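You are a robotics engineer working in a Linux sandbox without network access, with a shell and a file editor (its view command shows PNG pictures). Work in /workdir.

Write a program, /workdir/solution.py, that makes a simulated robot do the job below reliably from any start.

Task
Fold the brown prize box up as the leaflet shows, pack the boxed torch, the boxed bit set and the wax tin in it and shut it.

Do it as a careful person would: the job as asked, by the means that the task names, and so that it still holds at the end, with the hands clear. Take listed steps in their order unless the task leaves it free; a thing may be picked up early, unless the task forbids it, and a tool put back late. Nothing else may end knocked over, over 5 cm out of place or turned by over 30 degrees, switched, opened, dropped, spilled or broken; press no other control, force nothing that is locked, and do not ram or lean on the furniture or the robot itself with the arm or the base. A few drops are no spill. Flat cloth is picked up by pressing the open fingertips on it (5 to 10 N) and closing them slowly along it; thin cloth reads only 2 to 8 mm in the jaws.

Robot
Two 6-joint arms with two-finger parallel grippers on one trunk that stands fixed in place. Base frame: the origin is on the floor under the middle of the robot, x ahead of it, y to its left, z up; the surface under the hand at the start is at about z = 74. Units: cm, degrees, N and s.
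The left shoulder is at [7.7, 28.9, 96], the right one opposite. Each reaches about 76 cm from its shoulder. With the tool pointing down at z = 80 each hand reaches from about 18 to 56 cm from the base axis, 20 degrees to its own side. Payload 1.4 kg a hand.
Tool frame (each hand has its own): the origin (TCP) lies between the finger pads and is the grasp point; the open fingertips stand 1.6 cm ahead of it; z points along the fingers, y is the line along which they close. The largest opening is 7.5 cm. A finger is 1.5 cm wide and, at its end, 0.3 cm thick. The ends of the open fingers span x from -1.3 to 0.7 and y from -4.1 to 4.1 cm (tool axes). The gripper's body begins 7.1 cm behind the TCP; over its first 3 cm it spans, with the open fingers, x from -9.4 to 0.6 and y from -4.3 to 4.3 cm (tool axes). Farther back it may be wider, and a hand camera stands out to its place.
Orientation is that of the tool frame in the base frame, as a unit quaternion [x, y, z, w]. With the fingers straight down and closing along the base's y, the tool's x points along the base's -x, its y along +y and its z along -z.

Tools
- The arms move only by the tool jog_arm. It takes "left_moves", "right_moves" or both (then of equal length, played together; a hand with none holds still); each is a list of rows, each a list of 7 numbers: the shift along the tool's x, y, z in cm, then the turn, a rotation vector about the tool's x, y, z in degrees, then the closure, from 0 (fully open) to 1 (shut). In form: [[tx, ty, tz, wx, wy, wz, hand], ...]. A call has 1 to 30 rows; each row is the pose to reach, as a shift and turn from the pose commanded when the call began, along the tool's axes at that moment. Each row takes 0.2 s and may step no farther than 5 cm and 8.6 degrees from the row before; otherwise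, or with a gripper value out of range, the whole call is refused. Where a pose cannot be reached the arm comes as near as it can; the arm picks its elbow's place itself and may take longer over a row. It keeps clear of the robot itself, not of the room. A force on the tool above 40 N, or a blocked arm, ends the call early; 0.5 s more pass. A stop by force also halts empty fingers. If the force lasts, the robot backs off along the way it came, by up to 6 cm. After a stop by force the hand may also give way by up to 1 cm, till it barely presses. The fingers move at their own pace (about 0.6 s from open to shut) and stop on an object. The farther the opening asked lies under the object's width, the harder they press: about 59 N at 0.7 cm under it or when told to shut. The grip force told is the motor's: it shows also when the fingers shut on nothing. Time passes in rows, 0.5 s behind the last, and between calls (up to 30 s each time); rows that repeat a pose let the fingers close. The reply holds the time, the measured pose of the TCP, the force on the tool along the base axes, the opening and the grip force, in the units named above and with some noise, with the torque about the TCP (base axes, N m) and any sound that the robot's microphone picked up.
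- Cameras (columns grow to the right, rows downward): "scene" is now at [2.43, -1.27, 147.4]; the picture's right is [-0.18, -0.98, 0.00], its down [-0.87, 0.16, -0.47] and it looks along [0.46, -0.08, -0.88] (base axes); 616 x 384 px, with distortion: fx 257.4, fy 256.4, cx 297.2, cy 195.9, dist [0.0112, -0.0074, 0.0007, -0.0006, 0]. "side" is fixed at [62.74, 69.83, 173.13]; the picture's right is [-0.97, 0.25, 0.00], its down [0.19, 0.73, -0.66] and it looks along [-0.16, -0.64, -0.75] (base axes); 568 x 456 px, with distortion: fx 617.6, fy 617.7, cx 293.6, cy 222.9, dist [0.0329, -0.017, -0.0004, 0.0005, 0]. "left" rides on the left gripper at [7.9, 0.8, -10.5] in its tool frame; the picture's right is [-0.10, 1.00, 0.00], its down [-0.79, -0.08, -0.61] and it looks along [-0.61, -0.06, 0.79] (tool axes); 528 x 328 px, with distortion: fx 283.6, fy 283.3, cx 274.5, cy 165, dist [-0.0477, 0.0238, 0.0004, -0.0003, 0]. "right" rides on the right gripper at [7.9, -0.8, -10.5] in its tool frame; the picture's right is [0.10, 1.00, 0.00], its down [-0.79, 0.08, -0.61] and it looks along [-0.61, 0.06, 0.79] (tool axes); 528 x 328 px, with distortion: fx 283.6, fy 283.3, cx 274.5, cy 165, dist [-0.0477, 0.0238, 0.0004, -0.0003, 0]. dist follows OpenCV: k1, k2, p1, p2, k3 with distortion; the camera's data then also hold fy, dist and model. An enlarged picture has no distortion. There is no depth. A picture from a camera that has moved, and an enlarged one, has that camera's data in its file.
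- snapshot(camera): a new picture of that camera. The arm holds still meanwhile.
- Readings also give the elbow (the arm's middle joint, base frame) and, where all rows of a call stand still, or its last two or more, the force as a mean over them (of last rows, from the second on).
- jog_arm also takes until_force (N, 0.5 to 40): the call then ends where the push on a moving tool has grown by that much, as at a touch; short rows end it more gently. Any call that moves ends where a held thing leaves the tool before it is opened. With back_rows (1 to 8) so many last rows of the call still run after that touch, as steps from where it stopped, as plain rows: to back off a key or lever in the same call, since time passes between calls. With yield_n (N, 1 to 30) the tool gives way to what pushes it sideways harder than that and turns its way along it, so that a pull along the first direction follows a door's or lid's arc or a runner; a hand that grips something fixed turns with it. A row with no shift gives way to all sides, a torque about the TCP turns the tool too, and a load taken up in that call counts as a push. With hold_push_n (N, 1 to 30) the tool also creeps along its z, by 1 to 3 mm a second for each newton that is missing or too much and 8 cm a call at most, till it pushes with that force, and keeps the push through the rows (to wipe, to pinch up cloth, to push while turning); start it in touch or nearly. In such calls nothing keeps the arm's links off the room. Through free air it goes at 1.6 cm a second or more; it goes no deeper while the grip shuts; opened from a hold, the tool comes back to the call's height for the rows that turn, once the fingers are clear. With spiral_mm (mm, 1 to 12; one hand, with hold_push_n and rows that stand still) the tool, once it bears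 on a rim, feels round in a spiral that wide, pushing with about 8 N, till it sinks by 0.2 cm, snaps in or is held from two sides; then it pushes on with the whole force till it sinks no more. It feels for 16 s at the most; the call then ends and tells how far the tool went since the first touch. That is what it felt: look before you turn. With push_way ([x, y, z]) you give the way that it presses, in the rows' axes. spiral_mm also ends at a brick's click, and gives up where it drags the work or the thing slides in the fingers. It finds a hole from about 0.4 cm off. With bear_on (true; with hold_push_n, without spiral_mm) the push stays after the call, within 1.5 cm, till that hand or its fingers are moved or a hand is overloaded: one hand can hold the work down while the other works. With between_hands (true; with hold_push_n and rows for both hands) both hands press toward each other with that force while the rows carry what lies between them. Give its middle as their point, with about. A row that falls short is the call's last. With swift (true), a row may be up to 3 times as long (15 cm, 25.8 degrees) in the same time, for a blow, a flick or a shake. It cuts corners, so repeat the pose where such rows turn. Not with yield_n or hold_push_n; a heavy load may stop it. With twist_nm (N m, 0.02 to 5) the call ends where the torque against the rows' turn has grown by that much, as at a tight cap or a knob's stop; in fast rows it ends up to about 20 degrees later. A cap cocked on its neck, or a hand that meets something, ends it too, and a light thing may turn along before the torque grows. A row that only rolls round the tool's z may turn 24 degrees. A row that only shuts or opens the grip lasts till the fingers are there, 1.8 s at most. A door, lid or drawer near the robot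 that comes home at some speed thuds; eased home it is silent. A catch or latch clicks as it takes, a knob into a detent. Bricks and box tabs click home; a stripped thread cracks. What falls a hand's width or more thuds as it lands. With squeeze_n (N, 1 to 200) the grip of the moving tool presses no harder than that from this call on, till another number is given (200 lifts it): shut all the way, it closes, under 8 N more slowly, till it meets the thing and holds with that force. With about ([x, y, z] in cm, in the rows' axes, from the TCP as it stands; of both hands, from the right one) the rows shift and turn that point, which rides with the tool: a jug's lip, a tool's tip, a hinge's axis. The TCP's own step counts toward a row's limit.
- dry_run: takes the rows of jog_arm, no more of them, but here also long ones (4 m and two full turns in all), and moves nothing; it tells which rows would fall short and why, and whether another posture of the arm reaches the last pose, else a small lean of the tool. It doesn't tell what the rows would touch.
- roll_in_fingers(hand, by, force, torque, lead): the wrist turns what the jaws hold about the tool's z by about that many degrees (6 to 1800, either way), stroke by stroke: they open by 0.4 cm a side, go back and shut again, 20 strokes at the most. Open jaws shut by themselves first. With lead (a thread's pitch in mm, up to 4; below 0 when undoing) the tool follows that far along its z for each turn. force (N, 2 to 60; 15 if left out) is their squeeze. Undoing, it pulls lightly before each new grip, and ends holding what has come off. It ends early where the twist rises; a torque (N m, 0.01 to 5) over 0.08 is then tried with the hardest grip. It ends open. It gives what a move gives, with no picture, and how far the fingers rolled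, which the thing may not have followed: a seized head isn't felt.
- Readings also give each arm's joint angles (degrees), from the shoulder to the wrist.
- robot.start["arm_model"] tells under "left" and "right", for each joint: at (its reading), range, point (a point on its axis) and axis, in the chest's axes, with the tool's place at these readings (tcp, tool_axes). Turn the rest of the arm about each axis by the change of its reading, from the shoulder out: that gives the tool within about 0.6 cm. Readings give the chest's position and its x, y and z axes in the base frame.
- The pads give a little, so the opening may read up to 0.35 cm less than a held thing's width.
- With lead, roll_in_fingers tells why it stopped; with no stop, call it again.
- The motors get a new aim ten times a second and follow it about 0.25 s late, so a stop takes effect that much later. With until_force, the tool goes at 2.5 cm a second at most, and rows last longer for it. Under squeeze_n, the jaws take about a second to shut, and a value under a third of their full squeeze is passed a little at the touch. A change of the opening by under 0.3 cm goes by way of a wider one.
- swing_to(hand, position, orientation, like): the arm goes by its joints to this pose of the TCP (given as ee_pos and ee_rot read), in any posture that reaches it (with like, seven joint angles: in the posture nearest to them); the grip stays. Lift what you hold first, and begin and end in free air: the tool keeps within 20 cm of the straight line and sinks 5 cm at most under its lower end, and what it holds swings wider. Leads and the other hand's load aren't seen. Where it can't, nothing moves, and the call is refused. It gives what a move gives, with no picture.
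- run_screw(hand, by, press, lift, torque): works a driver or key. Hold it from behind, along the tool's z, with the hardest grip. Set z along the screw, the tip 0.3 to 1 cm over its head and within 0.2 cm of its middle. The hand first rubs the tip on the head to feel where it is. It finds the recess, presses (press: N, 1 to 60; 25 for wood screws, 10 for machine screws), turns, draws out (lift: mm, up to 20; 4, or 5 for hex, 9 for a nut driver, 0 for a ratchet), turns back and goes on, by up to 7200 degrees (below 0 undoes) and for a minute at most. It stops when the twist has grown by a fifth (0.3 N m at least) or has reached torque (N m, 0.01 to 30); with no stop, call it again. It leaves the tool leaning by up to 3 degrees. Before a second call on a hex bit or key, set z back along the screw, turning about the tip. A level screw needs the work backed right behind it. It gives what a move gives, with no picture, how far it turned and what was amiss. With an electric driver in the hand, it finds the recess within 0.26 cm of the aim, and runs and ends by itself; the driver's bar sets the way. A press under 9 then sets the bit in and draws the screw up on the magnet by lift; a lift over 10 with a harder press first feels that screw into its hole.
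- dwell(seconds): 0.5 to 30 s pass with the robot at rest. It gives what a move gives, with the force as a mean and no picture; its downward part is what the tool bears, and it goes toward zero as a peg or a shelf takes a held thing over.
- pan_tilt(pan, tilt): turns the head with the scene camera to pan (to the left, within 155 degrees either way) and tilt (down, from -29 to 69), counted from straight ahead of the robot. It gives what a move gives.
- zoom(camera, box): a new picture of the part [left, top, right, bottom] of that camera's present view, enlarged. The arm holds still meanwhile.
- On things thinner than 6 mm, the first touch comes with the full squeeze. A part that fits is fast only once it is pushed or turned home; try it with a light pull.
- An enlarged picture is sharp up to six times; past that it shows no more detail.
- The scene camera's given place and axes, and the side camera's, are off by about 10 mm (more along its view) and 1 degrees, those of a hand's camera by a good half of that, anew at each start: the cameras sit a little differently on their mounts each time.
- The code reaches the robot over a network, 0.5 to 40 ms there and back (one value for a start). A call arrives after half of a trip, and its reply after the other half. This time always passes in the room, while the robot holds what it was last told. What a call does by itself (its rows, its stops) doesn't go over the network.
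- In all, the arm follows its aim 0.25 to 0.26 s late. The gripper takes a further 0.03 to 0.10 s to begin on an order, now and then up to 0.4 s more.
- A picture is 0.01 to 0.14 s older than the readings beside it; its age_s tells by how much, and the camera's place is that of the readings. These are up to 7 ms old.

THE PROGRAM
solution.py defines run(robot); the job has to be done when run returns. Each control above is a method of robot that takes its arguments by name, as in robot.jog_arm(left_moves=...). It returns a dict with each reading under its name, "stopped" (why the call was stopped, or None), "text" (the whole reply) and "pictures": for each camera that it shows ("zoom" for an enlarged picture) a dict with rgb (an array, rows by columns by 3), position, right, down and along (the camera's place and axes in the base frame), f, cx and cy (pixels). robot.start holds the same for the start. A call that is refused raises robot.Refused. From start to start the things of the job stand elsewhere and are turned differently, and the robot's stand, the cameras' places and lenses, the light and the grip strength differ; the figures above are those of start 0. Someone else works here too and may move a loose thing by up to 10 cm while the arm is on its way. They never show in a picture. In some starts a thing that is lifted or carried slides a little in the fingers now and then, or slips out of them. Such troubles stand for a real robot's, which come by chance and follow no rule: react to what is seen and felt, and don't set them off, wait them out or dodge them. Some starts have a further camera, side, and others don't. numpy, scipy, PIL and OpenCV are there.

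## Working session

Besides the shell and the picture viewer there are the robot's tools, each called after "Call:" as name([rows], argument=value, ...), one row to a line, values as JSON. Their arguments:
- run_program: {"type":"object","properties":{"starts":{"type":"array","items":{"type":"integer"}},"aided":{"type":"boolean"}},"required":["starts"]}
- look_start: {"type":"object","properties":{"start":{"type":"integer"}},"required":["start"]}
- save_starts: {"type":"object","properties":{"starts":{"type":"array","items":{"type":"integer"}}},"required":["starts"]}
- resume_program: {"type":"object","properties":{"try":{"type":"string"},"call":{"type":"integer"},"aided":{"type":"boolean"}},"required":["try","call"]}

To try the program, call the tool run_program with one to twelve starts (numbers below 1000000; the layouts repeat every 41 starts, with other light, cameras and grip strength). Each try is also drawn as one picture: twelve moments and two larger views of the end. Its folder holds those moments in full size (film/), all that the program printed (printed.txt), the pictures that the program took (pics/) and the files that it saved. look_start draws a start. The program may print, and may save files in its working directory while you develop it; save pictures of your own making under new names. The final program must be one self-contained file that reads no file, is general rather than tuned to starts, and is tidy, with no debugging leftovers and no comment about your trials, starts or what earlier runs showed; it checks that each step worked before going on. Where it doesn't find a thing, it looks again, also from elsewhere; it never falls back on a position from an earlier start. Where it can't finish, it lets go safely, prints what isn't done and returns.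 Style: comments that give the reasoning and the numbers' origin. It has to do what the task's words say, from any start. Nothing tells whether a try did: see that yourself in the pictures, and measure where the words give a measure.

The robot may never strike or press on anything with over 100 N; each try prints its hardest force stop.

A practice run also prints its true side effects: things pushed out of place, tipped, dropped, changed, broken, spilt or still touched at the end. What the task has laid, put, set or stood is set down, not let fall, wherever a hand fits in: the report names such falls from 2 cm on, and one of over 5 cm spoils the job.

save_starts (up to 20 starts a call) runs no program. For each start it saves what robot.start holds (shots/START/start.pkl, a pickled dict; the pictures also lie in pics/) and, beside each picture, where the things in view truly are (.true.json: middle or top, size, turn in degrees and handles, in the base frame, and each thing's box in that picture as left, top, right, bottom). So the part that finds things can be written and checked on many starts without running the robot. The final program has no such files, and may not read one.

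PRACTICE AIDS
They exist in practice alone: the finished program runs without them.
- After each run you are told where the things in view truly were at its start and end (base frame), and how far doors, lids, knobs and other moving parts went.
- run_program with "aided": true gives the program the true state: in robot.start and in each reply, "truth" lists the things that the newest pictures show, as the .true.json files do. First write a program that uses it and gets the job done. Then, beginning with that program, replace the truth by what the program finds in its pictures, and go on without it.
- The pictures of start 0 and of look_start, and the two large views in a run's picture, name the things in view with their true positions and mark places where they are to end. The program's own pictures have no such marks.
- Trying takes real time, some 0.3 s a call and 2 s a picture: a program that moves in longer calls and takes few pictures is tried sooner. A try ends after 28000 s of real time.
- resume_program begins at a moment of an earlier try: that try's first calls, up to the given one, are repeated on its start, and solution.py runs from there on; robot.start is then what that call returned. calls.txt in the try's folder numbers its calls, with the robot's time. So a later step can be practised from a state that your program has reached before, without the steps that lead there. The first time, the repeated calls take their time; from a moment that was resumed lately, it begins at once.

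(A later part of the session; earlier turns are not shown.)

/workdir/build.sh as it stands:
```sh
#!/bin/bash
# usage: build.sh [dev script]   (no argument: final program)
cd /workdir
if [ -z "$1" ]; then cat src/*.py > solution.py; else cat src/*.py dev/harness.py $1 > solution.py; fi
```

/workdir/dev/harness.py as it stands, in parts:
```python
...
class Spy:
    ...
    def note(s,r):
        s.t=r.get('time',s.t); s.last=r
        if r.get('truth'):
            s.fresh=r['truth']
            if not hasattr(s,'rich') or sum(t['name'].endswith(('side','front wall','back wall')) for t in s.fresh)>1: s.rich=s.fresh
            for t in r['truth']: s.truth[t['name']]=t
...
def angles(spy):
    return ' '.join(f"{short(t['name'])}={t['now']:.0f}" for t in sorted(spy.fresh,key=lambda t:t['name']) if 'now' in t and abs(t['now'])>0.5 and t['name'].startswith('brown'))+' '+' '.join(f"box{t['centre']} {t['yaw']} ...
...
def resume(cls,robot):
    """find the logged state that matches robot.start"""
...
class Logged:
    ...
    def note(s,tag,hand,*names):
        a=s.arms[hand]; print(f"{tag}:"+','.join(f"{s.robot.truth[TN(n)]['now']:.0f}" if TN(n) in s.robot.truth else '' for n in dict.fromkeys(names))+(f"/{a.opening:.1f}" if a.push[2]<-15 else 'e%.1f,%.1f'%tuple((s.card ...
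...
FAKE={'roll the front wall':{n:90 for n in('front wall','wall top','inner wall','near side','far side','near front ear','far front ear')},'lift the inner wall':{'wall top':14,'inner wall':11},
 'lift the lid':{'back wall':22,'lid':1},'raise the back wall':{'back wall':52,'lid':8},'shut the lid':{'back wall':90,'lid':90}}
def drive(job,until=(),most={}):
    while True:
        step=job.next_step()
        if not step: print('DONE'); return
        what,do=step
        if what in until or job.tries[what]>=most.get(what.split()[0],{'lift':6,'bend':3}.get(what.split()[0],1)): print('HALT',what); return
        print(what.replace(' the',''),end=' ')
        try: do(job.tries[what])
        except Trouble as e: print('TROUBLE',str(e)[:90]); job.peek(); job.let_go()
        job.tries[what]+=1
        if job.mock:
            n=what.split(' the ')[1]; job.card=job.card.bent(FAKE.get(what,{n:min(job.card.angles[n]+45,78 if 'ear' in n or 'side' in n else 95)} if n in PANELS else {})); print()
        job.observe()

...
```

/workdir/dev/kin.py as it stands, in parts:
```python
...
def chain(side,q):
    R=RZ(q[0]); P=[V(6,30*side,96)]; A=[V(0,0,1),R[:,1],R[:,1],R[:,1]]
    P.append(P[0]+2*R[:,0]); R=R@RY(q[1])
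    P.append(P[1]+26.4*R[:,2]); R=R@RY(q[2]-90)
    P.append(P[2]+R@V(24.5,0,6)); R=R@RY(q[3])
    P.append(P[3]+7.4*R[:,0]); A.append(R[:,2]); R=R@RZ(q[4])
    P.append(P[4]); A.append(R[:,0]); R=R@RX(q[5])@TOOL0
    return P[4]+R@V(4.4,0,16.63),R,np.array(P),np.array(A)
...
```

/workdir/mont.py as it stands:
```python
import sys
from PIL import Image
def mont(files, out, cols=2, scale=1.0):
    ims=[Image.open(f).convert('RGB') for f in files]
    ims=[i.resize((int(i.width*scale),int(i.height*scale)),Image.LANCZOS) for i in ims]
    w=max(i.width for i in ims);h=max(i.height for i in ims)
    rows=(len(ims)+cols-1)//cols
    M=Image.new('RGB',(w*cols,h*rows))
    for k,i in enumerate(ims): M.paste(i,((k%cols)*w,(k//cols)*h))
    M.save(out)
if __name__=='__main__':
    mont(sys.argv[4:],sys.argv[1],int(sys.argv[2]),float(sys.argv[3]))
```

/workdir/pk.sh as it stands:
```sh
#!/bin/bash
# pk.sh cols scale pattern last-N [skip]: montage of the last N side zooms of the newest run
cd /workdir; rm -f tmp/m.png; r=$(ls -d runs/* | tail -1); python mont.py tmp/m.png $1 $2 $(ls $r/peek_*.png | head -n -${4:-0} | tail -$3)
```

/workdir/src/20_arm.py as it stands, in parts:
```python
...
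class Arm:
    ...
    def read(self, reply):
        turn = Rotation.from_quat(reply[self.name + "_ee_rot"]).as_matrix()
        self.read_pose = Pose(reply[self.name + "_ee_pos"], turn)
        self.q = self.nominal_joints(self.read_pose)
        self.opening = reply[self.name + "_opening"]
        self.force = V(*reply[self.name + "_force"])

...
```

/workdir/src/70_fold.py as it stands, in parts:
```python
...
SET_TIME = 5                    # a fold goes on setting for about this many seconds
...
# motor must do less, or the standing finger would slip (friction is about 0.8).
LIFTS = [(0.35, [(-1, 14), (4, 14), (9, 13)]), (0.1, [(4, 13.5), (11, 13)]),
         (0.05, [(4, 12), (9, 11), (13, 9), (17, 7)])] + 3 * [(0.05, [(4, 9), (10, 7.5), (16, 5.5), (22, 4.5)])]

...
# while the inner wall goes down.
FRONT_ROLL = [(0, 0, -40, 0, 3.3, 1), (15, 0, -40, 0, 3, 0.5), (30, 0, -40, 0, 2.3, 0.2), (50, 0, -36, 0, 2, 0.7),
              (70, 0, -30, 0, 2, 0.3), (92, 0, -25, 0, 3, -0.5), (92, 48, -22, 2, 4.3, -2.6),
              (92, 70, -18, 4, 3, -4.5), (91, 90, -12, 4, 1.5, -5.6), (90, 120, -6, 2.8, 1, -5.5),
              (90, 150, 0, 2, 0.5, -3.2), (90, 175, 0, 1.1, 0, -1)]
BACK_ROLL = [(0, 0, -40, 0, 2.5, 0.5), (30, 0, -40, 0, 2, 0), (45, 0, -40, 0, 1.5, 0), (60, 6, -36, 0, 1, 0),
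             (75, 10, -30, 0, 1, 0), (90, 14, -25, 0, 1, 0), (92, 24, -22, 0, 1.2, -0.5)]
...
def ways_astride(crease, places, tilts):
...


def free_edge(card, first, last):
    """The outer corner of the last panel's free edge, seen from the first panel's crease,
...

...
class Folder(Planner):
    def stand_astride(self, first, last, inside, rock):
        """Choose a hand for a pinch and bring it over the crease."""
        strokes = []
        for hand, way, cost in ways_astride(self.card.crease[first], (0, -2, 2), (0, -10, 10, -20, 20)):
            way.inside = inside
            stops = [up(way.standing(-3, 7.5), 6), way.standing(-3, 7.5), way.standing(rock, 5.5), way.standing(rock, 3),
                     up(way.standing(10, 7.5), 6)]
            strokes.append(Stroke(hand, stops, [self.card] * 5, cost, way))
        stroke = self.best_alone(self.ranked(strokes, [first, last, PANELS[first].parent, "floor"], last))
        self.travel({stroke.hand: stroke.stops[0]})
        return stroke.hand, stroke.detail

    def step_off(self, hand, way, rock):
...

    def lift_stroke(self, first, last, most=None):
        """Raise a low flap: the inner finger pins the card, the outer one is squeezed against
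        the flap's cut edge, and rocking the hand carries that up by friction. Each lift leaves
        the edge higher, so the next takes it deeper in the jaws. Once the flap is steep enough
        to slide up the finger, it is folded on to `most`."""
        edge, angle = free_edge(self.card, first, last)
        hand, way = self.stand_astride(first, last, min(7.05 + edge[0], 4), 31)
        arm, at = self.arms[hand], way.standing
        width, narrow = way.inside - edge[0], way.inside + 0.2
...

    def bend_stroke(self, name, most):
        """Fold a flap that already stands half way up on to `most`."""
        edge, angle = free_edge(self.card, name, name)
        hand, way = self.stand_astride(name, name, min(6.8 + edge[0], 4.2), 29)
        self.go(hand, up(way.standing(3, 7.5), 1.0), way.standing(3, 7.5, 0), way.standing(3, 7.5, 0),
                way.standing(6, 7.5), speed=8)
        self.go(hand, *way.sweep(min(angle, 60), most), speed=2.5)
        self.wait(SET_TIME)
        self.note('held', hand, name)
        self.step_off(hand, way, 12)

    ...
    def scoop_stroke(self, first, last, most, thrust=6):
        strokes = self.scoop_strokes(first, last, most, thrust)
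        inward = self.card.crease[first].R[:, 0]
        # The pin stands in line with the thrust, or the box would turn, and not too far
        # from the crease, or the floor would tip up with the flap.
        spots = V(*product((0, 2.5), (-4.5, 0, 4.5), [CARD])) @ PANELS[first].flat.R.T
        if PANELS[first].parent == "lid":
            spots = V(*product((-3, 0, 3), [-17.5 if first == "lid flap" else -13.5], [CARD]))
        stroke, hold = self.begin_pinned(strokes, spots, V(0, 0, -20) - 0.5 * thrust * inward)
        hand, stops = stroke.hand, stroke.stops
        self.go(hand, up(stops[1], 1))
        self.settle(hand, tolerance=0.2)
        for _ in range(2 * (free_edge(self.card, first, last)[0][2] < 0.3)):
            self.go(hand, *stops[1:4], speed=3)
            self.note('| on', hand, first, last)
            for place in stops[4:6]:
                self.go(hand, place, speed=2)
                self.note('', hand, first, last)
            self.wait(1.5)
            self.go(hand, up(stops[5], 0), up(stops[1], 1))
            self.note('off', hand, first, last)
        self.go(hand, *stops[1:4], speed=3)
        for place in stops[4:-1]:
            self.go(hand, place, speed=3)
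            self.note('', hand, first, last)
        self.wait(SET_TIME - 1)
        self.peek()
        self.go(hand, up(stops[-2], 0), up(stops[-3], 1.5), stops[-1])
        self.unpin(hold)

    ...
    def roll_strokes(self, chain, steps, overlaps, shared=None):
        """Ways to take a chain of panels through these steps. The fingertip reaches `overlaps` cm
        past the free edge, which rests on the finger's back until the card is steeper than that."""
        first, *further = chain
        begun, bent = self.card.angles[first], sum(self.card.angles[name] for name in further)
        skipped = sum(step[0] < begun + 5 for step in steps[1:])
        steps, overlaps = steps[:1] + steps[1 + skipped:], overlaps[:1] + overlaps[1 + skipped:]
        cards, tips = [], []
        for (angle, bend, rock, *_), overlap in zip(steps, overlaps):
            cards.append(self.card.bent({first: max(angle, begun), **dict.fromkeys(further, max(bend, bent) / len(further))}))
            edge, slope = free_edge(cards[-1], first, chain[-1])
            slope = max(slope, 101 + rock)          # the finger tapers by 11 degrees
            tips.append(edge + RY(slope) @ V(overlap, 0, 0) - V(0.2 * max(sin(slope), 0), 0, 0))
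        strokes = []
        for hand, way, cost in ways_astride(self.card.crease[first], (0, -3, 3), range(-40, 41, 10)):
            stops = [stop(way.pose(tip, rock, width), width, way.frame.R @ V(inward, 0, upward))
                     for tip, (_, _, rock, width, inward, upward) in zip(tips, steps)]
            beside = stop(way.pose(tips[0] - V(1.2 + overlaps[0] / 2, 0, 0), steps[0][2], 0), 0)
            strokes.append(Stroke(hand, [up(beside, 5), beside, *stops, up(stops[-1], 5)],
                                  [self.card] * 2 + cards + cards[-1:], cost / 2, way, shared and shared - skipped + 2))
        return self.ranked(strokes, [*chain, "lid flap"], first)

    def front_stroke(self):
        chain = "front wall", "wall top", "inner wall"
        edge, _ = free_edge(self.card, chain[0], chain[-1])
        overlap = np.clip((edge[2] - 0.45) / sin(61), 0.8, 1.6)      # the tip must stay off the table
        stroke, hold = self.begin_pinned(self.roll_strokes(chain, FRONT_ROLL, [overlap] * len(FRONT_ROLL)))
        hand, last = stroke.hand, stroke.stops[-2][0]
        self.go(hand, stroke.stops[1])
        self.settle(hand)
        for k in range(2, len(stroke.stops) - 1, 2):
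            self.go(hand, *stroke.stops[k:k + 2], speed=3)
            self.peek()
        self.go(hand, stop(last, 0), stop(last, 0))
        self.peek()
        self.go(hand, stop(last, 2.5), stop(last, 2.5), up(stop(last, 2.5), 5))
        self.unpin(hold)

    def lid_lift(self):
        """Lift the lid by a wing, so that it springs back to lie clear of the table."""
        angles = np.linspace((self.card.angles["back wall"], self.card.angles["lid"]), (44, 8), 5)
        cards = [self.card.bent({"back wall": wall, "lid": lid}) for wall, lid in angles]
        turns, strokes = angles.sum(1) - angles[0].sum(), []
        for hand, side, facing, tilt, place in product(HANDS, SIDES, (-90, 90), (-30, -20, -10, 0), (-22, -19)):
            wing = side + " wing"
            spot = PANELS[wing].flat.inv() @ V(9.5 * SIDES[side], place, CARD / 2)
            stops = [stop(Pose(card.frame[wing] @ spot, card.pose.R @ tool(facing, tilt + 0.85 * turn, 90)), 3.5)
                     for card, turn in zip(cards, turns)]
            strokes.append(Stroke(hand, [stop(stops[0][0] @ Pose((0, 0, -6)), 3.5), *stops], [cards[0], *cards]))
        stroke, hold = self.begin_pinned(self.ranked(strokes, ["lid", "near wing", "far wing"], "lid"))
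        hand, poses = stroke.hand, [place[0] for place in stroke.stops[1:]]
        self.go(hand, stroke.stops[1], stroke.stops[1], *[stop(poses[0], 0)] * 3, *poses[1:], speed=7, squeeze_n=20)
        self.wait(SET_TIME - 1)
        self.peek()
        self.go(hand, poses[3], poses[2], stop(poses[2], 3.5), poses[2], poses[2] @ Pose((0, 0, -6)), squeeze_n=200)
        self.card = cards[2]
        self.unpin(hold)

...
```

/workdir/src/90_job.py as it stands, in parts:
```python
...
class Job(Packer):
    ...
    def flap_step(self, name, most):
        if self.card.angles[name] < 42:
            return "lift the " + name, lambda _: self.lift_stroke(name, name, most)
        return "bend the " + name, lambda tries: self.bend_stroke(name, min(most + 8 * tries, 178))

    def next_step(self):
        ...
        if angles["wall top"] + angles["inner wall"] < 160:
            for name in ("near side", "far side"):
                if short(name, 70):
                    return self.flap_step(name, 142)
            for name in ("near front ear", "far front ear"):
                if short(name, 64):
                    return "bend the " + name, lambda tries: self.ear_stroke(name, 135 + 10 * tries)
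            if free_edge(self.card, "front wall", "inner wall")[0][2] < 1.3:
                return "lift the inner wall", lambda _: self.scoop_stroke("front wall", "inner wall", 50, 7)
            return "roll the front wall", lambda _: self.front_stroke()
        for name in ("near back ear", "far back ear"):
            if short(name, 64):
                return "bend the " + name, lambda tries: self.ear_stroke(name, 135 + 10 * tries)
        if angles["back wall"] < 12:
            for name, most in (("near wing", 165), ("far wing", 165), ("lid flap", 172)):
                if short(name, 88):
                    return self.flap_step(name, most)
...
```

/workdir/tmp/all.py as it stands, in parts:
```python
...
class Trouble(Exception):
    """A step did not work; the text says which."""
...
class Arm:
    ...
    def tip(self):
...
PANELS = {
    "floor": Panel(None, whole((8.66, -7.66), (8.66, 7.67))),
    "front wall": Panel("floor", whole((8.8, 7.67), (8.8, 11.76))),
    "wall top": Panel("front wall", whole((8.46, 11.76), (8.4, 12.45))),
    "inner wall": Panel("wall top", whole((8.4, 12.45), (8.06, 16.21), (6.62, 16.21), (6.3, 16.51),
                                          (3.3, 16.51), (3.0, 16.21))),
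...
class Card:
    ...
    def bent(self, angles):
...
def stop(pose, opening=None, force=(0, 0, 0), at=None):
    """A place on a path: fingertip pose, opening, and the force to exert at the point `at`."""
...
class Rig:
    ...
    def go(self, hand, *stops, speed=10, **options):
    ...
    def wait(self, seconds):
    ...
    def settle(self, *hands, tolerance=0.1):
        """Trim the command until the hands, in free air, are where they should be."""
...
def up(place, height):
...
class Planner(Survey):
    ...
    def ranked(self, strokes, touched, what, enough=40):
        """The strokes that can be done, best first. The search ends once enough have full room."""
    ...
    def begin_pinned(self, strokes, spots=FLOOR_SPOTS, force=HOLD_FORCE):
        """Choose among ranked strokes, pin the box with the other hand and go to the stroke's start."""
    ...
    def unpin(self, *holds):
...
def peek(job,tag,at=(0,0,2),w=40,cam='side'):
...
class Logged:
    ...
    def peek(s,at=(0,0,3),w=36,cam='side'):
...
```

```bash
cd /workdir; python - <<'E'
import re
s=open('src/70_fold.py').read()
s=s.replace('''LIFTS = [(0.35, [(-1, 14), (4, 14), (9, 13)]), (0.1, [(4, 13.5), (11, 13)]),
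         (0.05, [(4, 12), (9, 11), (13, 9), (17, 7)])] + 3 * [(0.05, [(4, 9), (10, 7.5), (16, 5.5), (22, 4.5)])]''',
'''LIFTS = [(0.35, [(-1, 14), (4, 14), (9, 13)]), (0.1, [(4, 13.5), (11, 13)])]''')
a=s.index('    def lift_stroke'); b=s.index('    def bend_stroke')
s=s[:a]+'''    def lift_stroke(self, name):
        """Raise a flat flap a little: the inner finger pins the card, the outer one is squeezed
        against the flap's cut edge, and rocking the hand carries that up by friction. The first
        lift leaves the edge higher, so the second takes it deeper in the jaws."""
        edge, angle = free_edge(self.card, name, name)
        hand, way = self.stand_astride(name, min(7.05 + edge[0], 4), 14)
        arm, at = self.arms[hand], way.standing
        width, narrow = way.inside - edge[0], way.inside + 0.2
        self.go(hand, up(at(-3.3, 7.5), 1.0))
        self.settle(hand, tolerance=0.2)
        seat, speed = [at(-3.3, 7.5, 0), at(-3.3, 7.5, 0.12, share=0.5), at(-3.3, width, 0.12, share=0.5)], 2.5
        for share, steps in LIFTS[int(angle > 4):]:
            self.go(hand, *seat, at(-3.3, width, share=share), speed=speed, squeeze_n=200)
            arm.asked_opening = narrow
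            self.go(hand, *[at(-3.3, width - 0.3, 1, narrow, share)] * 2, squeeze_n=steps[0][1])
            self.note('| sq', hand, name)
            for rock, squeeze in steps:
                self.go(hand, at(rock, max(arm.opening - abs(rock) / 60, narrow), 1, narrow), speed=1.5 if rock < 5 else 0.7,
                        squeeze_n=squeeze)
                self.note(rock, hand, name)
                if arm.opening < narrow + 0.8:
                    break
            else:
                self.wait(SET_TIME / 2)
            arm.asked_opening = arm.opening
            seat, speed = [at(rock / 2, 7.5), at(-3.3, 7.5)], 6
        self.step_off(hand, way, 8)

'''+s[b:]
s=s.replace('def stand_astride(self, first, last, inside, rock):','def stand_astride(self, name, inside, rock):')
s=s.replace('''ways_astride(self.card.crease[first], (0, -2, 2), (0, -10, 10, -20, 20)):''','''ways_astride(self.card.crease[name], (0, -2, 2), (0, -10, 10, -20, 20)):''')
s=s.replace('''self.ranked(strokes, [first, last, PANELS[first].parent, "floor"], last))''','''self.ranked(strokes, [name, PANELS[name].parent], name))''')
s=s.replace('self.stand_astride(name, name, min(6.8','self.stand_astride(name, min(6.8')
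open('src/70_fold.py','w').write(s)
s=open('src/90_job.py').read()
s=s.replace('''        if self.card.angles[name] < 42:
            return "lift the " + name, lambda _: self.lift_stroke(name, name, most)
''','''        if self.card.angles[name] < 7:
            return "lift the " + name, lambda _: self.lift_stroke(name)
        if self.card.angles[name] < 42:
            return "scoop the " + name, lambda _: self.scoop_stroke(name, name, 90 if "side" in name else 175, 9)
''')
open('src/90_job.py','w').write(s)
s=open('dev/harness.py').read()
s=s.replace("{'lift':6,'bend':3}","{'lift':2,'bend':3,'scoop':2}")
s=s.replace("job.card=job.card.bent(FAKE.get(what,{n:min(job.card.angles[n]+45,78","job.card=job.card.bent(FAKE.get(what,{n:min(job.card.angles[n]+(10 if 'lift' in what else 45),78")
open('dev/harness.py','w').write(s)
E
cat > dev/x.py <<'E'
class Dev(Aided,Job): pass
def script(robot):
    job=resume(Dev,robot); job.tries=Counter(); job.hand_pics=0
    drive(job,until=('roll the front wall',))
E
./build.sh dev/x.py; time python dev/mock0.py 16 34 120; cat src/20_arm.py
```

```text
lift far side <1.00 r[9 0]z[1 0]> | sq:0/3.2 -1:0/3.2 | sq:0/3.2 4:0/3.2 
scoop far side <0.40 r[10 -2]z[ 1 -3] l[0 4]z[-2  2]> :0e7.9,-0.4 :0e5.8,-0.0 :0e4.3,0.0 :0e4.0,-0.1 :0e5.5,-0.5 
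bend far side <1.00 r[8 0]z[1 0]> held:0/3.0 
bend near front ear <0.74 l[-11  11]z[-2  2] r[ 4 -4]z[0 0]> held:-0e0.3,-0.5 
bend near front ear <0.81 l[-8 11]z[-2  2] r[ 0 -4]z[0 0]> held:-0e0.1,-0.7 
bend far front ear <0.60 l[12 11]z[-1  6] r[-4 -4]z[0 0]> held:0e0.3,-0.4 
bend far front ear <0.77 l[ 8 11]z[-1  3] r[-4 -4]z[0 0]> held:0e0.3,-0.5 
lift inner wall <1.00 l[ 0 16]z[0 4] r[-4  0]z[0 0]> | on:-0,0e4.1,1.1 :-0,0e3.8,2.7 :-0,0e3.7,2.5 off:-0,0e-0.2,-0.6 | on:-0,0e4.1,1.1 :-0,0e3.8,2.7 :-0,0e3.7,2.5 off:-0,0e-0.2,-0.6 :-0,0e3.8,2.7 :-0,0e3.7,2.5 :-0,0e2.7,1.8 :-0,0e1.9,1.4 
HALT roll the front wall
end call 218 t 177.79999999999993 cpu 14
mock ok 177.79999999999993 98

# ------------------------------------------------------------------ the arms
# Link lengths and joint ranges are those of robot.start["arm_model"]. Joints are counted
# here as: base turn, shoulder, elbow, wrist pitch, wrist yaw, roll.

UPPER_ARM, FOREARM, WRIST_LINK = 26.4, V(24.5, 0, 6.0), 7.4
WRIST_TO_TCP = V(4.4, 0, 16.63)
FOREARM_BEND = atan2(FOREARM[2], FOREARM[0])
TOOL_AXES = np.array([[0, 0, 1.0], [0, 1, 0], [-1, 0, 0]])
# The elbow is kept 8 degrees short of straight, where the arm has no defined posture.
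JOINT_RANGE = np.array([[-140, 140], [-88, 118], [FOREARM_BEND + 8, 175], [-88, 88], [-88, 88], [-118, 118]])
# All planning is for the point between the fingertips: 1.6 cm ahead, less what they give.
TIP = Pose((0, 0, 1.45))
FULL_OPENING = 7.5
# Friction leaves each joint this far behind its command, and gear play leaves each link
# this far behind its reading (degrees, measured in free air).
LAG = V(0.2, 0.8, 0.5, 0.5, 0.55, 0.45)
PLAY = V(0.16, 0.05, 0.02, 0.03, 0.05, 0.04)
# Torque per degree that a joint is held off its command (N m, from pressing on the table).
STIFFNESS = np.radians([80, 80, 80, 10, 10, 10])
# Spread of what the calibration finds: joint zeros, shift and tilt of the arm's foot,
# shift and turn of the camera on the hand, and errors of the two long links.
ARM_SPREAD = np.r_[1, 1, 1, 4, 3, 3, 2, 1, 0.5, 0.5, 1.5, [0.5] * 3, [0.4] * 3, 0.15, 0.15]


def joint_margin(q):
    return min((q - JOINT_RANGE[:, 0]).min(), (JOINT_RANGE[:, 1] - q).min())


class Arm:
    """One arm's kinematics, both as the robot reckons them and as they truly are."""

    def __init__(self, name, reply):
        self.name = name
        self.side = 1 if name == "left" else -1
        self.foot = V(6, 30 * self.side, 96)
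        self.parked = V(self.side * 25, -20, 112, 70, 0, 0)       # out of the head camera's way
        self.errors = np.zeros(len(ARM_SPREAD))
        self.heading = np.zeros(6)          # the way each joint last moved, -1 to 1
        self.read(reply)
        self.resync()
        self.asked_opening = self.opening
        self.mount = self.read_pose.inv() @ camera_pose(reply["pictures"][name])

    def read(self, reply):
        turn = Rotation.from_quat(reply[self.name + "_ee_rot"]).as_matrix()
        self.read_pose = Pose(reply[self.name + "_ee_pos"], turn)
        self.q = self.nominal_joints(self.read_pose)
        self.opening = reply[self.name + "_opening"]
        self.force = V(*reply[self.name + "_force"])

    def resync(self):
        """After a stop the robot takes the measured pose as the commanded one."""
        self.commanded, self.aim = self.read_pose, self.q.copy()
        self.trim, self.push = np.zeros(6), np.zeros(6)

    def links(self, q, stretch=(0, 0)):
        """Shoulder, elbow, wrist joint and wrist centre, the wrist's yaw axis, and the TCP."""
        R = RZ(q[0])
        shoulder = self.foot + 2 * R[:, 0]
        R = R @ RY(q[1])
        elbow = shoulder + (UPPER_ARM + stretch[0]) * R[:, 2]
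        R = R @ RY(q[2] - 90)
        wrist = elbow + R @ FOREARM + stretch[1] * R[:, 0]
        R = R @ RY(q[3])
        centre, axis = wrist + WRIST_LINK * R[:, 0], R[:, 2]
        R = R @ RZ(q[4]) @ RX(q[5]) @ TOOL_AXES
        return np.array([shoulder, elbow, wrist, centre]), axis, Pose(centre + R @ WRIST_TO_TCP, R)

    def nominal_pose(self, q):
        return self.links(q)[2]

    def nominal_joints(self, tcp):
        w = tcp @ -WRIST_TO_TCP - self.foot
        turn = atan2(w[1], w[0])
        M = RZ(-turn) @ tcp.R @ TOOL_AXES.T
        pitch = atan2(-M[2, 0], M[0, 0])
        out = np.hypot(w[0], w[1]) - 2 - WRIST_LINK * cos(pitch)
        up = w[2] + WRIST_LINK * sin(pitch)
        fore = np.linalg.norm(FOREARM)
        bend = np.degrees(np.arccos(np.clip(
            (out ** 2 + up ** 2 - UPPER_ARM ** 2 - fore ** 2) / (2 * UPPER_ARM * fore), -1, 1)))
        shoulder = atan2(out, up) - atan2(fore * sin(bend), UPPER_ARM + fore * cos(bend))
        elbow = bend + FOREARM_BEND
        return V(turn, shoulder, elbow, pitch - shoulder - elbow + 90,
                 atan2(M[1, 0], np.hypot(M[1, 1], M[1, 2])), atan2(-M[1, 2], M[1, 1]))

    def stand(self, errors):
        """From the frame in which the robot reckons this arm to the true one."""
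        tilt = from_rotvec(V(errors[9], errors[10], 0))
        return Pose(self.foot + errors[6:9] - tilt @ self.foot, tilt)

    @staticmethod
    def sag(q):
        """How far the hand's weight bends the joints beyond their readings (fitted to pictures)."""
        pitch = q[1] + q[2] + q[3] - 90
        on_pitch = cos(pitch) * (0.95 + 0.53 * cos(q[4])) + 0.08 * sin(pitch)      # N m
        on_yaw = -0.53 * sin(pitch) * sin(q[4])
        return V(0, 0, -0.008 * (q[2] - 85), 0.28 * on_pitch + 0.17 * np.tanh(10 * on_pitch),
                 0.12 * np.tanh(10 * on_yaw), 0)

    def true_tcp(self, q, errors):
        return self.stand(errors) @ self.links(q + errors[:6] + self.sag(q), errors[17:])[2]

    def true_camera(self, q, errors):
        return self.true_tcp(q, errors) @ self.mount.nudged(errors[11:17])

    def tip_at(self, q):
        return self.true_tcp(q, self.errors) @ TIP

    def joints_for(self, tip):
        """Joint angles that put the fingertips truly at this pose."""
        tcp = self.stand(self.errors).inv() @ tip @ TIP.inv()
        q = self.nominal_joints(tcp)
        q = self.nominal_joints(tcp.shifted(self.links(q)[2].p - self.links(q, self.errors[17:])[2].p))
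        return q - self.errors[:6] - self.sag(q - self.errors[:6])

    @property
    def link_angles(self):
        return self.q - PLAY * self.heading

    @property
    def tip(self):
        return self.tip_at(self.link_angles)

    @property
    def target(self):
        return self.tip_at(self.aim)

    def levers(self, q):
        """Joint torques (N m) per unit of force (N) and of torque (N cm) at the fingertips."""
        joints, yaw_axis, tcp = self.links(q + self.errors[:6])
        across = RZ(q[0])[:, 1]
        axes = np.array([V(0, 0, 1), across, across, across, yaw_axis, tcp.R[:, 2]])
        origins = np.vstack([self.foot, joints, joints[3]])
        return np.c_[np.cross(axes, tcp @ TIP.p - origins), axes] / 100

    @property
    def felt(self):
        """The force that the fingertips exert, from how far the joints are held off their command.
        The soft wrist tells its sideways part to about half a newton."""
        held_off = self.nominal_joints(self.commanded) - self.q
        return np.linalg.lstsq(self.levers(self.q)[:, :3] / (STIFFNESS * LAG)[:, None], held_off / LAG, rcond=None)[0]

    def strain(self, q, push):
        """How far the command must lie beyond q for this push. It is kept within 13 cm and
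        21 degrees, since much more makes the robot take the arm for blocked."""
        if not push.any():
            return push
        strain = self.levers(q) @ push / STIFFNESS
        return strain / max(1, *(self.nominal_pose(q).gap(self.nominal_pose(q + strain)) / V(13, 21)))

    def lead(self, q, push):
        """Take q as the next aim and return the pose to command for it, with friction allowed
        for and so that the fingertips exert `push` (force and torque) there."""
        self.heading = np.clip(self.heading + (q - self.aim) / 0.1, -1, 1)
        self.aim, self.push = q, push
        return self.nominal_pose(q + (LAG + PLAY) * self.heading + self.trim + self.strain(q, push))

real	0m13.892s
user	0m13.706s
sys	0m0.124s
```

Call:
resume_program(try="runs/034_start16", call=120, aided=true)

```text
start 16: the program ran to its end; ended at 473 s after 120 calls; force stops 0; side effects: none; picture: runs/045_start16/film.png
truly, at the start (base frame, cm): brown prize box middle [40.1, -11.9, 74.1], turned -177.0 degrees; boxed torch middle [54.6, 19.0, 75.3], turned -179.0 degrees; brown prize box inside top [40.1, -12.1, 74.3], turned -177.0 degrees; boxed bit set middle [30.2, 15.0, 75.0], turned -155.0 degrees; wax tin middle [40.4, 21.6, 75.0], turned 174.0 degrees; brown prize box right side middle [29.4, -12.4, 74.1], turned to 0.0 degrees (shut 90.0, open 0.0); brown prize box right front ear middle [29.0, -2.5, 74.1], turned to -0.0 degrees (shut 90.0, open 0.0); brown prize box right back ear middle [29.8, -22.0, 74.1], turned to 0.0 degrees (shut 90.0, open 0.0); brown prize box front wall middle [39.7, -2.2, 74.1], turned to -0.0 degrees (shut 90.0, open 0.0); steel ball middle [37.3, 32.0, 75.9], turned -90.0 degrees; brown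 prize box wall top middle [39.5, 0.2, 74.1], turned to 0.0 degrees (shut 90.0, open 0.0); brown prize box inner wall middle [39.4, 2.5, 74.1], turned to 0.0 degrees (shut 90.0, open 0.0); steel ball middle [37.3, 36.0, 75.9], turned -90.0 degrees; brown prize box back wall middle [40.5, -21.6, 74.1], turned to -0.0 degrees (shut 90.0, open 0.0); teal cell middle [41.5, 33.8, 75.7], turned -90.0 degrees; thumb nut middle [30.2, 39.5, 74.6], turned -90.0 degrees
truly, at the end (base frame, cm): brown prize box middle [39.0, -12.0, 74.1], turned 178.0 degrees; boxed torch middle [54.6, 19.0, 75.3], turned -179.0 degrees; brown prize box inside top [39.0, -12.2, 74.3], turned 178.0 degrees; boxed bit set middle [30.2, 15.0, 75.0], turned -155.0 degrees; wax tin middle [40.4, 21.6, 75.0], turned 174.0 degrees; thumb nut middle [30.2, 39.5, 74.6], turned -90.0 degrees; thumb nut middle [30.2, 45.5, 74.6], turned -90.0 degrees; steel ball middle [37.3, 36.0, 75.9], turned -90.0 degrees; steel ball middle [37.3, 40.0, 75.9], turned -90.0 degrees; steel ball middle [37.3, 32.0, 75.9], turned -90.0 degrees; steel ball middle [37.3, 44.0, 75.9], turned -90.0 degrees; brown prize box right lid wing middle [28.6, -30.8, 74.2], turned to 0.2 degrees (shut 90.0, open 0.0); teal cell middle [41.5, 33.8, 75.7], turned -90.0 degrees; teal cell middle [41.5, 42.2, 75.7], turned -90.0 degrees; brown prize box lid flap middle [38.0, -39.6, 74.2], turned to 0.1 degrees (shut 90.0, open 0.0); brown prize box right back ear middle [29.5, -21.3, 76.1], turned to -0.1 degrees (shut 90.0, open 0.0)
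truly, parts that move: brown prize box right side turns from 90 (shut) to 0 (open) degrees: 0 at the start, 0 to 87.4 on the way, 74.9 at the end; brown prize box right front ear turns from 90 (shut) to 0 (open) degrees: -0 at the start, -0.2 to 134.6 on the way, 77 at the end; brown prize box right back ear turns from 90 (shut) to 0 (open) degrees: 0 at the start, -0.1 to 0 on the way, -0.1 at the end; brown prize box front wall turns from 90 (shut) to 0 (open) degrees: -0 at the start, -0 to 39.1 on the way, 17.4 at the end; brown prize box wall top turns from 90 (shut) to 0 (open) degrees: 0 at the start, -0.1 to 11 on the way, 0.3 at the end; brown prize box inner wall turns from 90 (shut) to 0 (open) degrees: 0 at the start, 0 to 9.5 on the way, 0.5 at the end; brown prize box back wall turns from 90 (shut) to 0 (open) degrees: -0 at the start, -0 to 0.2 on the way, 0.1 at the end; brown prize box right lid wing turns from 90 (shut) to 0 (open) degrees: 0.2 at the start, 0.2 to 0.2 on the way, 0.2 at the end
resumed 034_start16 120
lift far side <1.00 r[9 0]z[1 0]> | sq:1/6.6 -1:4/6.6 4:12/6.6 9:20/6.5 | sq:5/6.6 4:17/6.5 11:28/6.4 [139 273s] (38.2,-12.2,0.2) fs=10
scoop far side <0.42 r[10 -2]z[ 1 -3] l[0 4]z[-2  2]> :23e0.3,-0.0 :33e0.3,-0.1 :44e-0.0,-0.3 :62e-0.3,0.0 :106e1.2,0.4 [154]  r[ 5.7 -2.   3.5]e[-1.4 -0.   0.3]o3.5F[-5  1 -3] (39.3,-12.0,-1.6) fs=110
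[159 311s] (38.3,-12.3,-0.2) fs=62
bend far side <1.00 r[8 0]z[1 0]> held:135/3.0 [167 332s] (38.0,-12.3,0.0) fs=78 ffe=-1 fbe=-1
bend near front ear <0.72 l[-11  11]z[-3  5] r[ 0 -4]z[0 0]> held:135e-0.9,-0.3 [176]  l[-6.   7.   2.3]e[-0.2  0.9 -0.4]o0.0F[-2 -1  2] (39.0,-12.0,-1.5) ns=87 nfe=135
[180 358s] (38.0,-12.3,-0.0) nfe=77
bend far front ear <0.59 l[12 10]z[-1  6] r[-5 -4]z[0 0]> held:132e0.1,-0.2 [186]  l[6.5 5.6 2.6]e[ 0.3 -0.1  0.1]o0.0F[ 0 -1 -1] (39.0,-12.0,-1.6) fs=72 ffe=132
[190 384s] (38.0,-12.2,-0.1) fs=71 ffe=76
lift inner wall <1.00 l[ 0 16]z[0 4] r[-4  0]z[0 0]> | on:0,-0e0.4,0.3 :0,1e2.7,1.4 :0,1e3.2,1.2 off:0,1e0.2,0.1 | on:0,1e0.5,0.3 :6,3e0.4,-0.0 :13,8e0.4,-0.1 off:0,0e0.0,-0.1 :0,1e2.4,0.9 :0,1e3.1,1.3 :0,1e2.4,0.8 :0,1e1.6,0.4 [211]  l[ 0.2 10.1  7.2]e[ 0.2 -1.6  0.5]o3.0F[-1  0  0] (39.0,-12.0,-1.7) 
[215 428s] (38.0,-12.2,-0.2) 
lift inner wall <1.00 l[ 0 16]z[0 4] r[-4  0]z[0 0]> | on:0,1e0.3,0.3 :5,2e0.2,-0.2 :12,7e0.2,-0.2 off:0,0e-0.0,0.2 | on:0,0e0.3,0.3 :1,1e2.6,1.2 :1,1e3.0,1.2 off:1,1e0.3,0.1 :6,3e0.3,-0.0 :13,8e0.3,-0.0 :24,10e0.2,-0.2 :38,9e-0.0,-0.1 [236]  l[ 0.4 11.6  6.8]e[ 0.4 -0.  -0. ]o3.0F[-1 -4 -2] (39.1,-12.0,-2.0) fw=39 wt=10 iw=9
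[240 473s] (38.0,-12.2,-0.6) fw=17
HALT roll the front wall
end call 240 t 472.7 cpu 12
```

```bash
cd /workdir; python - <<'E'
s=open('src/70_fold.py').read()
a=s.index("        for _ in range(2 * (free_edge(self.card, first, last)[0][2] < 0.3)):"); b=s.index("        self.wait(SET_TIME - 1)\n        self.peek()\n        self.go(hand, up(stops[-2], 0)")
s=s[:a]+'''        for _ in range(4):
            self.go(hand, *stops[1:4], speed=3)
            self.go(hand, stops[4], speed=1.5)
            self.note('|', hand, first, last)
            if (self.arms[hand].tip.p - stops[4][0].p) @ inward < 1.3:
                break
            self.go(hand, up(stops[4], 0), up(stops[1], 1.5))       # the finger ran on: it has lost the edge
        else:
            raise Trouble("the finger did not catch the " + last)
        for place in stops[5:-1]:
            self.go(hand, place, speed=3)
            self.note('', hand, first, last)
'''+s[b:]
open('src/70_fold.py','w').write(s)
s=open('src/90_job.py').read()
s=s.replace('"inner wall", 50, 7)','"inner wall", 50, 9)')
open('src/90_job.py','w').write(s)
E
cat > dev/x.py <<'E'
class Dev(Aided,Job): pass
def script(robot):
    job=resume(Dev,robot); job.tries=Counter(); job.hand_pics=0
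    drive(job)
E
./build.sh dev/x.py; time python dev/mock0.py 16 45 240 | cut -c1-200
```

```text
roll front wall <0.94 l[ 0 17]z[0 6] r[-4 -4]z[-1 -3]> 
bend near back ear <0.73 r[-11 -11]z[-3 -1] l[-5  3]z[2 2]> held:0e0.2,-0.7 
bend near back ear <0.81 r[ -7 -11]z[-2 -3] l[-5  3]z[2 2]> held:0e0.2,-0.7 
bend far back ear <0.64 r[ 10 -10]z[ 0 -6] l[-5  3]z[0 3]> held:-1e0.5,-0.6 
bend far back ear <0.68 r[  7 -11]z[ 0 -6] l[-5  3]z[0 3]> held:-1e0.4,-0.9 
lift near wing <1.00 r[ -8 -19]z[-1  0]> | sq:0/4.0 -1:0/4.0 | sq:0/4.0 4:0/4.0 
scoop near wing <0.83 r[-11 -21]z[-4 -3] l[  0 -14]z[-3  5]> |:0e6.1,3.5 |:0e6.1,3.5 |:0e6.1,3.5 |:0e6.1,3.5 TROUBLE the finger did not catch the near wing

bend near wing <1.00 r[ -8 -19]z[-1  0]> held:0/2.4 
bend near wing <1.00 r[ -8 -19]z[-1  0]> held:0/2.2 
bend near wing <1.00 r[ -8 -19]z[-1  0]> held:0/2.2 
lift far wing <1.00 r[  8 -19]z[1 0]> | sq:0/4.0 -1:0/4.0 | sq:0/4.0 4:0/4.0 
scoop far wing <0.72 r[  9 -21]z[1 0] l[ -3 -14]z[-3  5]> |:0e8.9,0.8 |:0e8.9,0.8 |:0e8.9,0.8 |:0e8.9,0.8 TROUBLE the finger did not catch the far wing

bend far wing <1.00 r[  8 -19]z[1 0]> held:0/2.4 
lift lid flap <1.00 r[  0 -26]z[ 0 -1]> | sq:0/4.1 -1:0/4.1 | sq:0/4.1 4:0/4.1 
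scoop lid flap <0.88 r[  2 -29]z[ 0 -4] l[ -3 -18]z[-3  5]> |:0e5.7,2.6 |:0e5.7,2.6 |:0e5.7,2.6 |:0e5.7,2.6 TROUBLE the finger did not catch the lid flap

bend lid flap <1.00 r[  0 -26]z[ 0 -1]> held:0/2.3 
lift lid <0.94 r[  8 -19]z[ 0 -2] l[-5  3]z[0 3]> 
raise back wall <0.33 r[  3 -26]z[ 0 -6] l[0 3]z[-4  5]> 
pack boxed torch <0.85 l[14 32]z[-3  0]> grip 0.0

pack boxed bit set <0.85 l[-10  27]z[-2 -1]> grip 0.0

pack wax tin <0.75 l[ 0 33]z[0 0]> grip 0.0

shut lid <0.88 r[  0 -19]z[ 0 -6] l[3 2]z[0 6]> 
DONE
end call 491 t 503.00000000000017 cpu 24
mock ok 503.00000000000017 251
real	0m24.527s
user	0m24.325s
sys	0m0.093s
```

Call:
resume_program(try="runs/045_start16", call=240, aided=true)

```text
start 16: the program ran to its end; ended at 504 s after 23 calls; force stops 0; side effects: none; picture: runs/046_start16/film.png
truly, at the start (base frame, cm): brown prize box middle [40.1, -11.9, 74.1], turned -177.0 degrees; boxed torch middle [54.6, 19.0, 75.3], turned -179.0 degrees; brown prize box inside top [40.1, -12.1, 74.3], turned -177.0 degrees; boxed bit set middle [30.2, 15.0, 75.0], turned -155.0 degrees; wax tin middle [40.4, 21.6, 75.0], turned 174.0 degrees; brown prize box right side middle [29.4, -12.4, 74.1], turned to 0.0 degrees (shut 90.0, open 0.0); brown prize box right front ear middle [29.0, -2.5, 74.1], turned to -0.0 degrees (shut 90.0, open 0.0); brown prize box right back ear middle [29.8, -22.0, 74.1], turned to 0.0 degrees (shut 90.0, open 0.0); brown prize box front wall middle [39.7, -2.2, 74.1], turned to -0.0 degrees (shut 90.0, open 0.0); steel ball middle [37.3, 32.0, 75.9], turned -90.0 degrees; brown prize box wall top middle [39.5, 0.2, 74.1], turned to 0.0 degrees (shut 90.0, open 0.0); brown prize box inner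 wall middle [39.4, 2.5, 74.1], turned to 0.0 degrees (shut 90.0, open 0.0); steel ball middle [37.3, 36.0, 75.9], turned -90.0 degrees; brown prize box back wall middle [40.5, -21.6, 74.1], turned to -0.0 degrees (shut 90.0, open 0.0); teal cell middle [41.5, 33.8, 75.7], turned -90.0 degrees; thumb nut middle [30.2, 39.5, 74.6], turned -90.0 degrees
truly, at the end (base frame, cm): brown prize box middle [39.0, -14.9, 74.1], turned 177.0 degrees; boxed torch middle [54.6, 19.0, 75.3], turned -179.0 degrees; brown prize box inside top [39.0, -15.1, 74.3], turned 177.0 degrees; boxed bit set middle [30.2, 15.0, 75.0], turned -155.0 degrees; wax tin middle [40.4, 21.6, 75.0], turned 174.0 degrees; thumb nut middle [30.2, 39.5, 74.6], turned -90.0 degrees; thumb nut middle [30.2, 45.5, 74.6], turned -90.0 degrees; steel ball middle [37.3, 36.0, 75.9], turned -90.0 degrees; steel ball middle [37.3, 40.0, 75.9], turned -90.0 degrees; brown prize box right lid wing middle [28.3, -33.7, 74.2], turned to 0.2 degrees (shut 90.0, open 0.0); steel ball middle [37.3, 32.0, 75.9], turned -90.0 degrees; steel ball middle [37.3, 44.0, 75.9], turned -90.0 degrees; brown prize box right back ear middle [29.2, -24.1, 76.1], turned to -0.1 degrees (shut 90.0, open 0.0); teal cell middle [41.5, 33.8, 75.7], turned -90.0 degrees; brown prize box lid flap middle [37.7, -42.6, 74.2], turned to 0.1 degrees (shut 90.0, open 0.0); teal cell middle [41.5, 42.2, 75.7], turned -90.0 degrees
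truly, parts that move: brown prize box right side turns from 90 (shut) to 0 (open) degrees: 0 at the start, 0 to 87.4 on the way, 71.9 at the end; brown prize box right front ear turns from 90 (shut) to 0 (open) degrees: -0 at the start, -0.2 to 134.6 on the way, 79.1 at the end; brown prize box right back ear turns from 90 (shut) to 0 (open) degrees: 0 at the start, -0.1 to 0 on the way, -0.1 at the end; brown prize box front wall turns from 90 (shut) to 0 (open) degrees: -0 at the start, -0 to 100 on the way, 63.4 at the end; brown prize box wall top turns from 90 (shut) to 0 (open) degrees: 0 at the start, -0.1 to 51 on the way, 26.1 at the end; brown prize box inner wall turns from 90 (shut) to 0 (open) degrees: 0 at the start, 0 to 13.3 on the way, 1.4 at the end; brown prize box back wall turns from 90 (shut) to 0 (open) degrees: -0 at the start, -0 to 0.2 on the way, -0 at the end; brown prize box right lid wing turns from 90 (shut) to 0 (open) degrees: 0.2 at the start, 0.2 to 0.2 on the way, 0.2 at the end
resumed 045_start16 240
roll front wall <0.94 l[ 0 17]z[0 6] r[-4 -4]z[-1 -3]> [247]  l[ 0.5 14.2  3. ]e[ 0.5 -0.3  0. ]o0.0F[-1 -2 -1] (39.1,-12.0,-2.1) fw=28 wt=3
[249]  l[ 0.4 10.4  6.4]e[ 0.4  0.  -0.2]o0.0F[-1 -3 -2] (39.1,-12.0,-2.1) fw=62 wt=8 iw=6 nfe=79 ffe=78
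[251]  l[0.2 6.1 6.4]e[ 0.2 -0.6  0.4]o1.9F[-1 -4 -5] (39.1,-12.0,-2.1) fw=98 wt=18 iw=12 ns=72 nfe=121 ffe=117
[253]  l[0.2 5.9 4.9]e[ 0.2 -1.   0.5]o4.0F[ 0 -1 -9] (39.1,-12.0,-2.1) fw=100 wt=45 iw=13 ns=71 nfe=131 fs=69 ffe=126
[255]  l[0.3 5.  5. ]e[ 0.3 -1.8  2.4]o2.0F[  0   0 -12] (39.1,-12.0,-2.1) fw=99 wt=51 iw=13 ns=72 nfe=128 ffe=128
[257]  l[-0.   7.4  7.8]e[-0.   0.2  0.6]o1.1F[0 0 0] (39.1,-12.0,-2.1) fw=82 wt=29 iw=2 ns=73 nfe=87 fs=73 ffe=87
[259]  l[0.1 7.3 4.6]e[0.1 0.1 2.5]o0.0F[  0  -2 -12] (39.1,-12.0,-2.1) fw=89 wt=30 ns=73 nfe=94 fs=73 ffe=94
[263 504s] (38.0,-14.9,-1.1) fw=63 wt=26 ns=72 nfe=79 ffe=79
HALT roll the front wall
end call 263 t 503.9 cpu 2
```

```bash
cd /workdir; ./pk.sh 3 0.9 6
```

```text
(no output)
```

View /workdir/tmp/m.png

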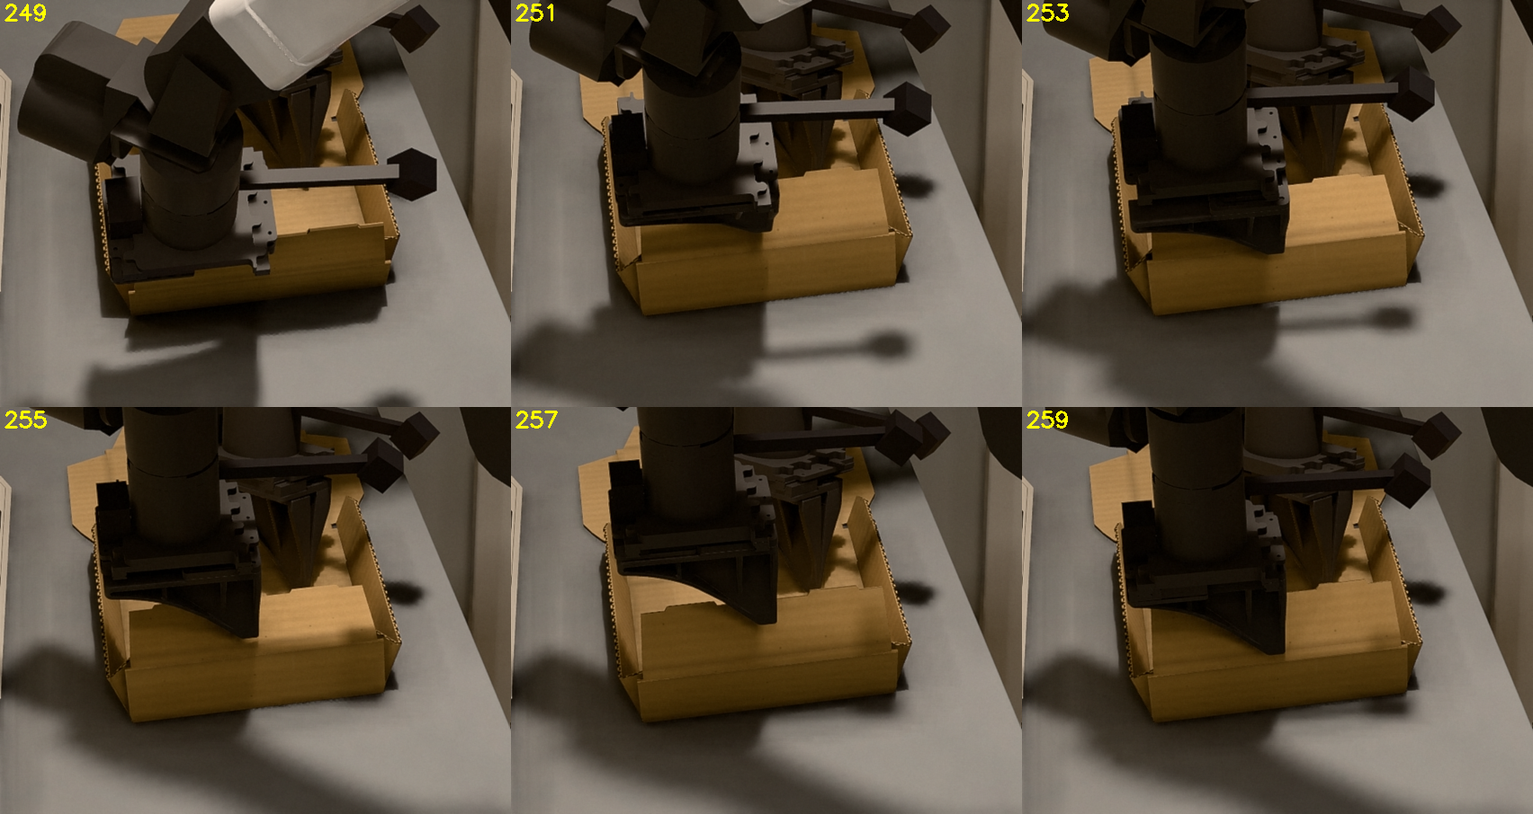

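```bash
cd /workdir; python - <<'E'
s=open('src/70_fold.py').read()
a=s.index("FRONT_ROLL = ["); b=s.index("BACK_ROLL = [")
s=s[:a]+'''FRONT_ROLL = [(0, 0, -15, 0, 4, 0), (24, 12, -12, 0, 7, -2), (35, 30, -5, 0, 7.5, -5), (50, 48, 0, 0, 4.5, -5.5),
              (66, 54, -5, 0, 2.5, -6.5), (82, 56, -15, 2, 0.7, -7), (82, 76, -18, 4, 0.5, -6.5),
              (84, 96, -12, 4, 0.3, -7), (87, 120, -6, 3, 0, -7), (90, 150, 0, 2, 0, -4), (90, 175, 0, 1.1, 0, -1)]
'''+s[b:]
s=s.replace('''            cards.append(self.card.bent({first: max(angle, begun), **dict.fromkeys(further, max(bend, bent) / len(further))}))
''','''            bend = max(bend, bent)
            nearer = min(0.75 * bend, 90) if len(further) > 1 else bend      # the crease with more leverage yields first
            cards.append(self.card.bent(dict(zip(chain, (max(angle, begun), nearer, bend - nearer)))))
''')
a=s.index("        edge, _ = free_edge(self.card, chain[0], chain[-1])\n        overlap"); b=s.index("    def lid_lift")
s=s[:a]+'''        stroke, hold = self.begin_pinned(self.roll_strokes(chain, FRONT_ROLL, [1.2] * 8 + [1.4, 1.6, 1.6]))
        hand, last = stroke.hand, stroke.stops[-2][0]
        self.go(hand, stroke.stops[1])
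        self.settle(hand)
        for k in range(2, len(stroke.stops) - 1):
            self.go(hand, stroke.stops[k], speed=3)
            if k > 3: self.peek()
        self.go(hand, stop(last, 0), stop(last, 0))
        self.peek()
        self.go(hand, stop(last, 2.5), stop(last, 2.5), up(stop(last, 2.5), 8))
        self.unpin(hold)

'''+s[b:]
open('src/70_fold.py','w').write(s)
E
./build.sh dev/x.py
```

```text
(no output)
```

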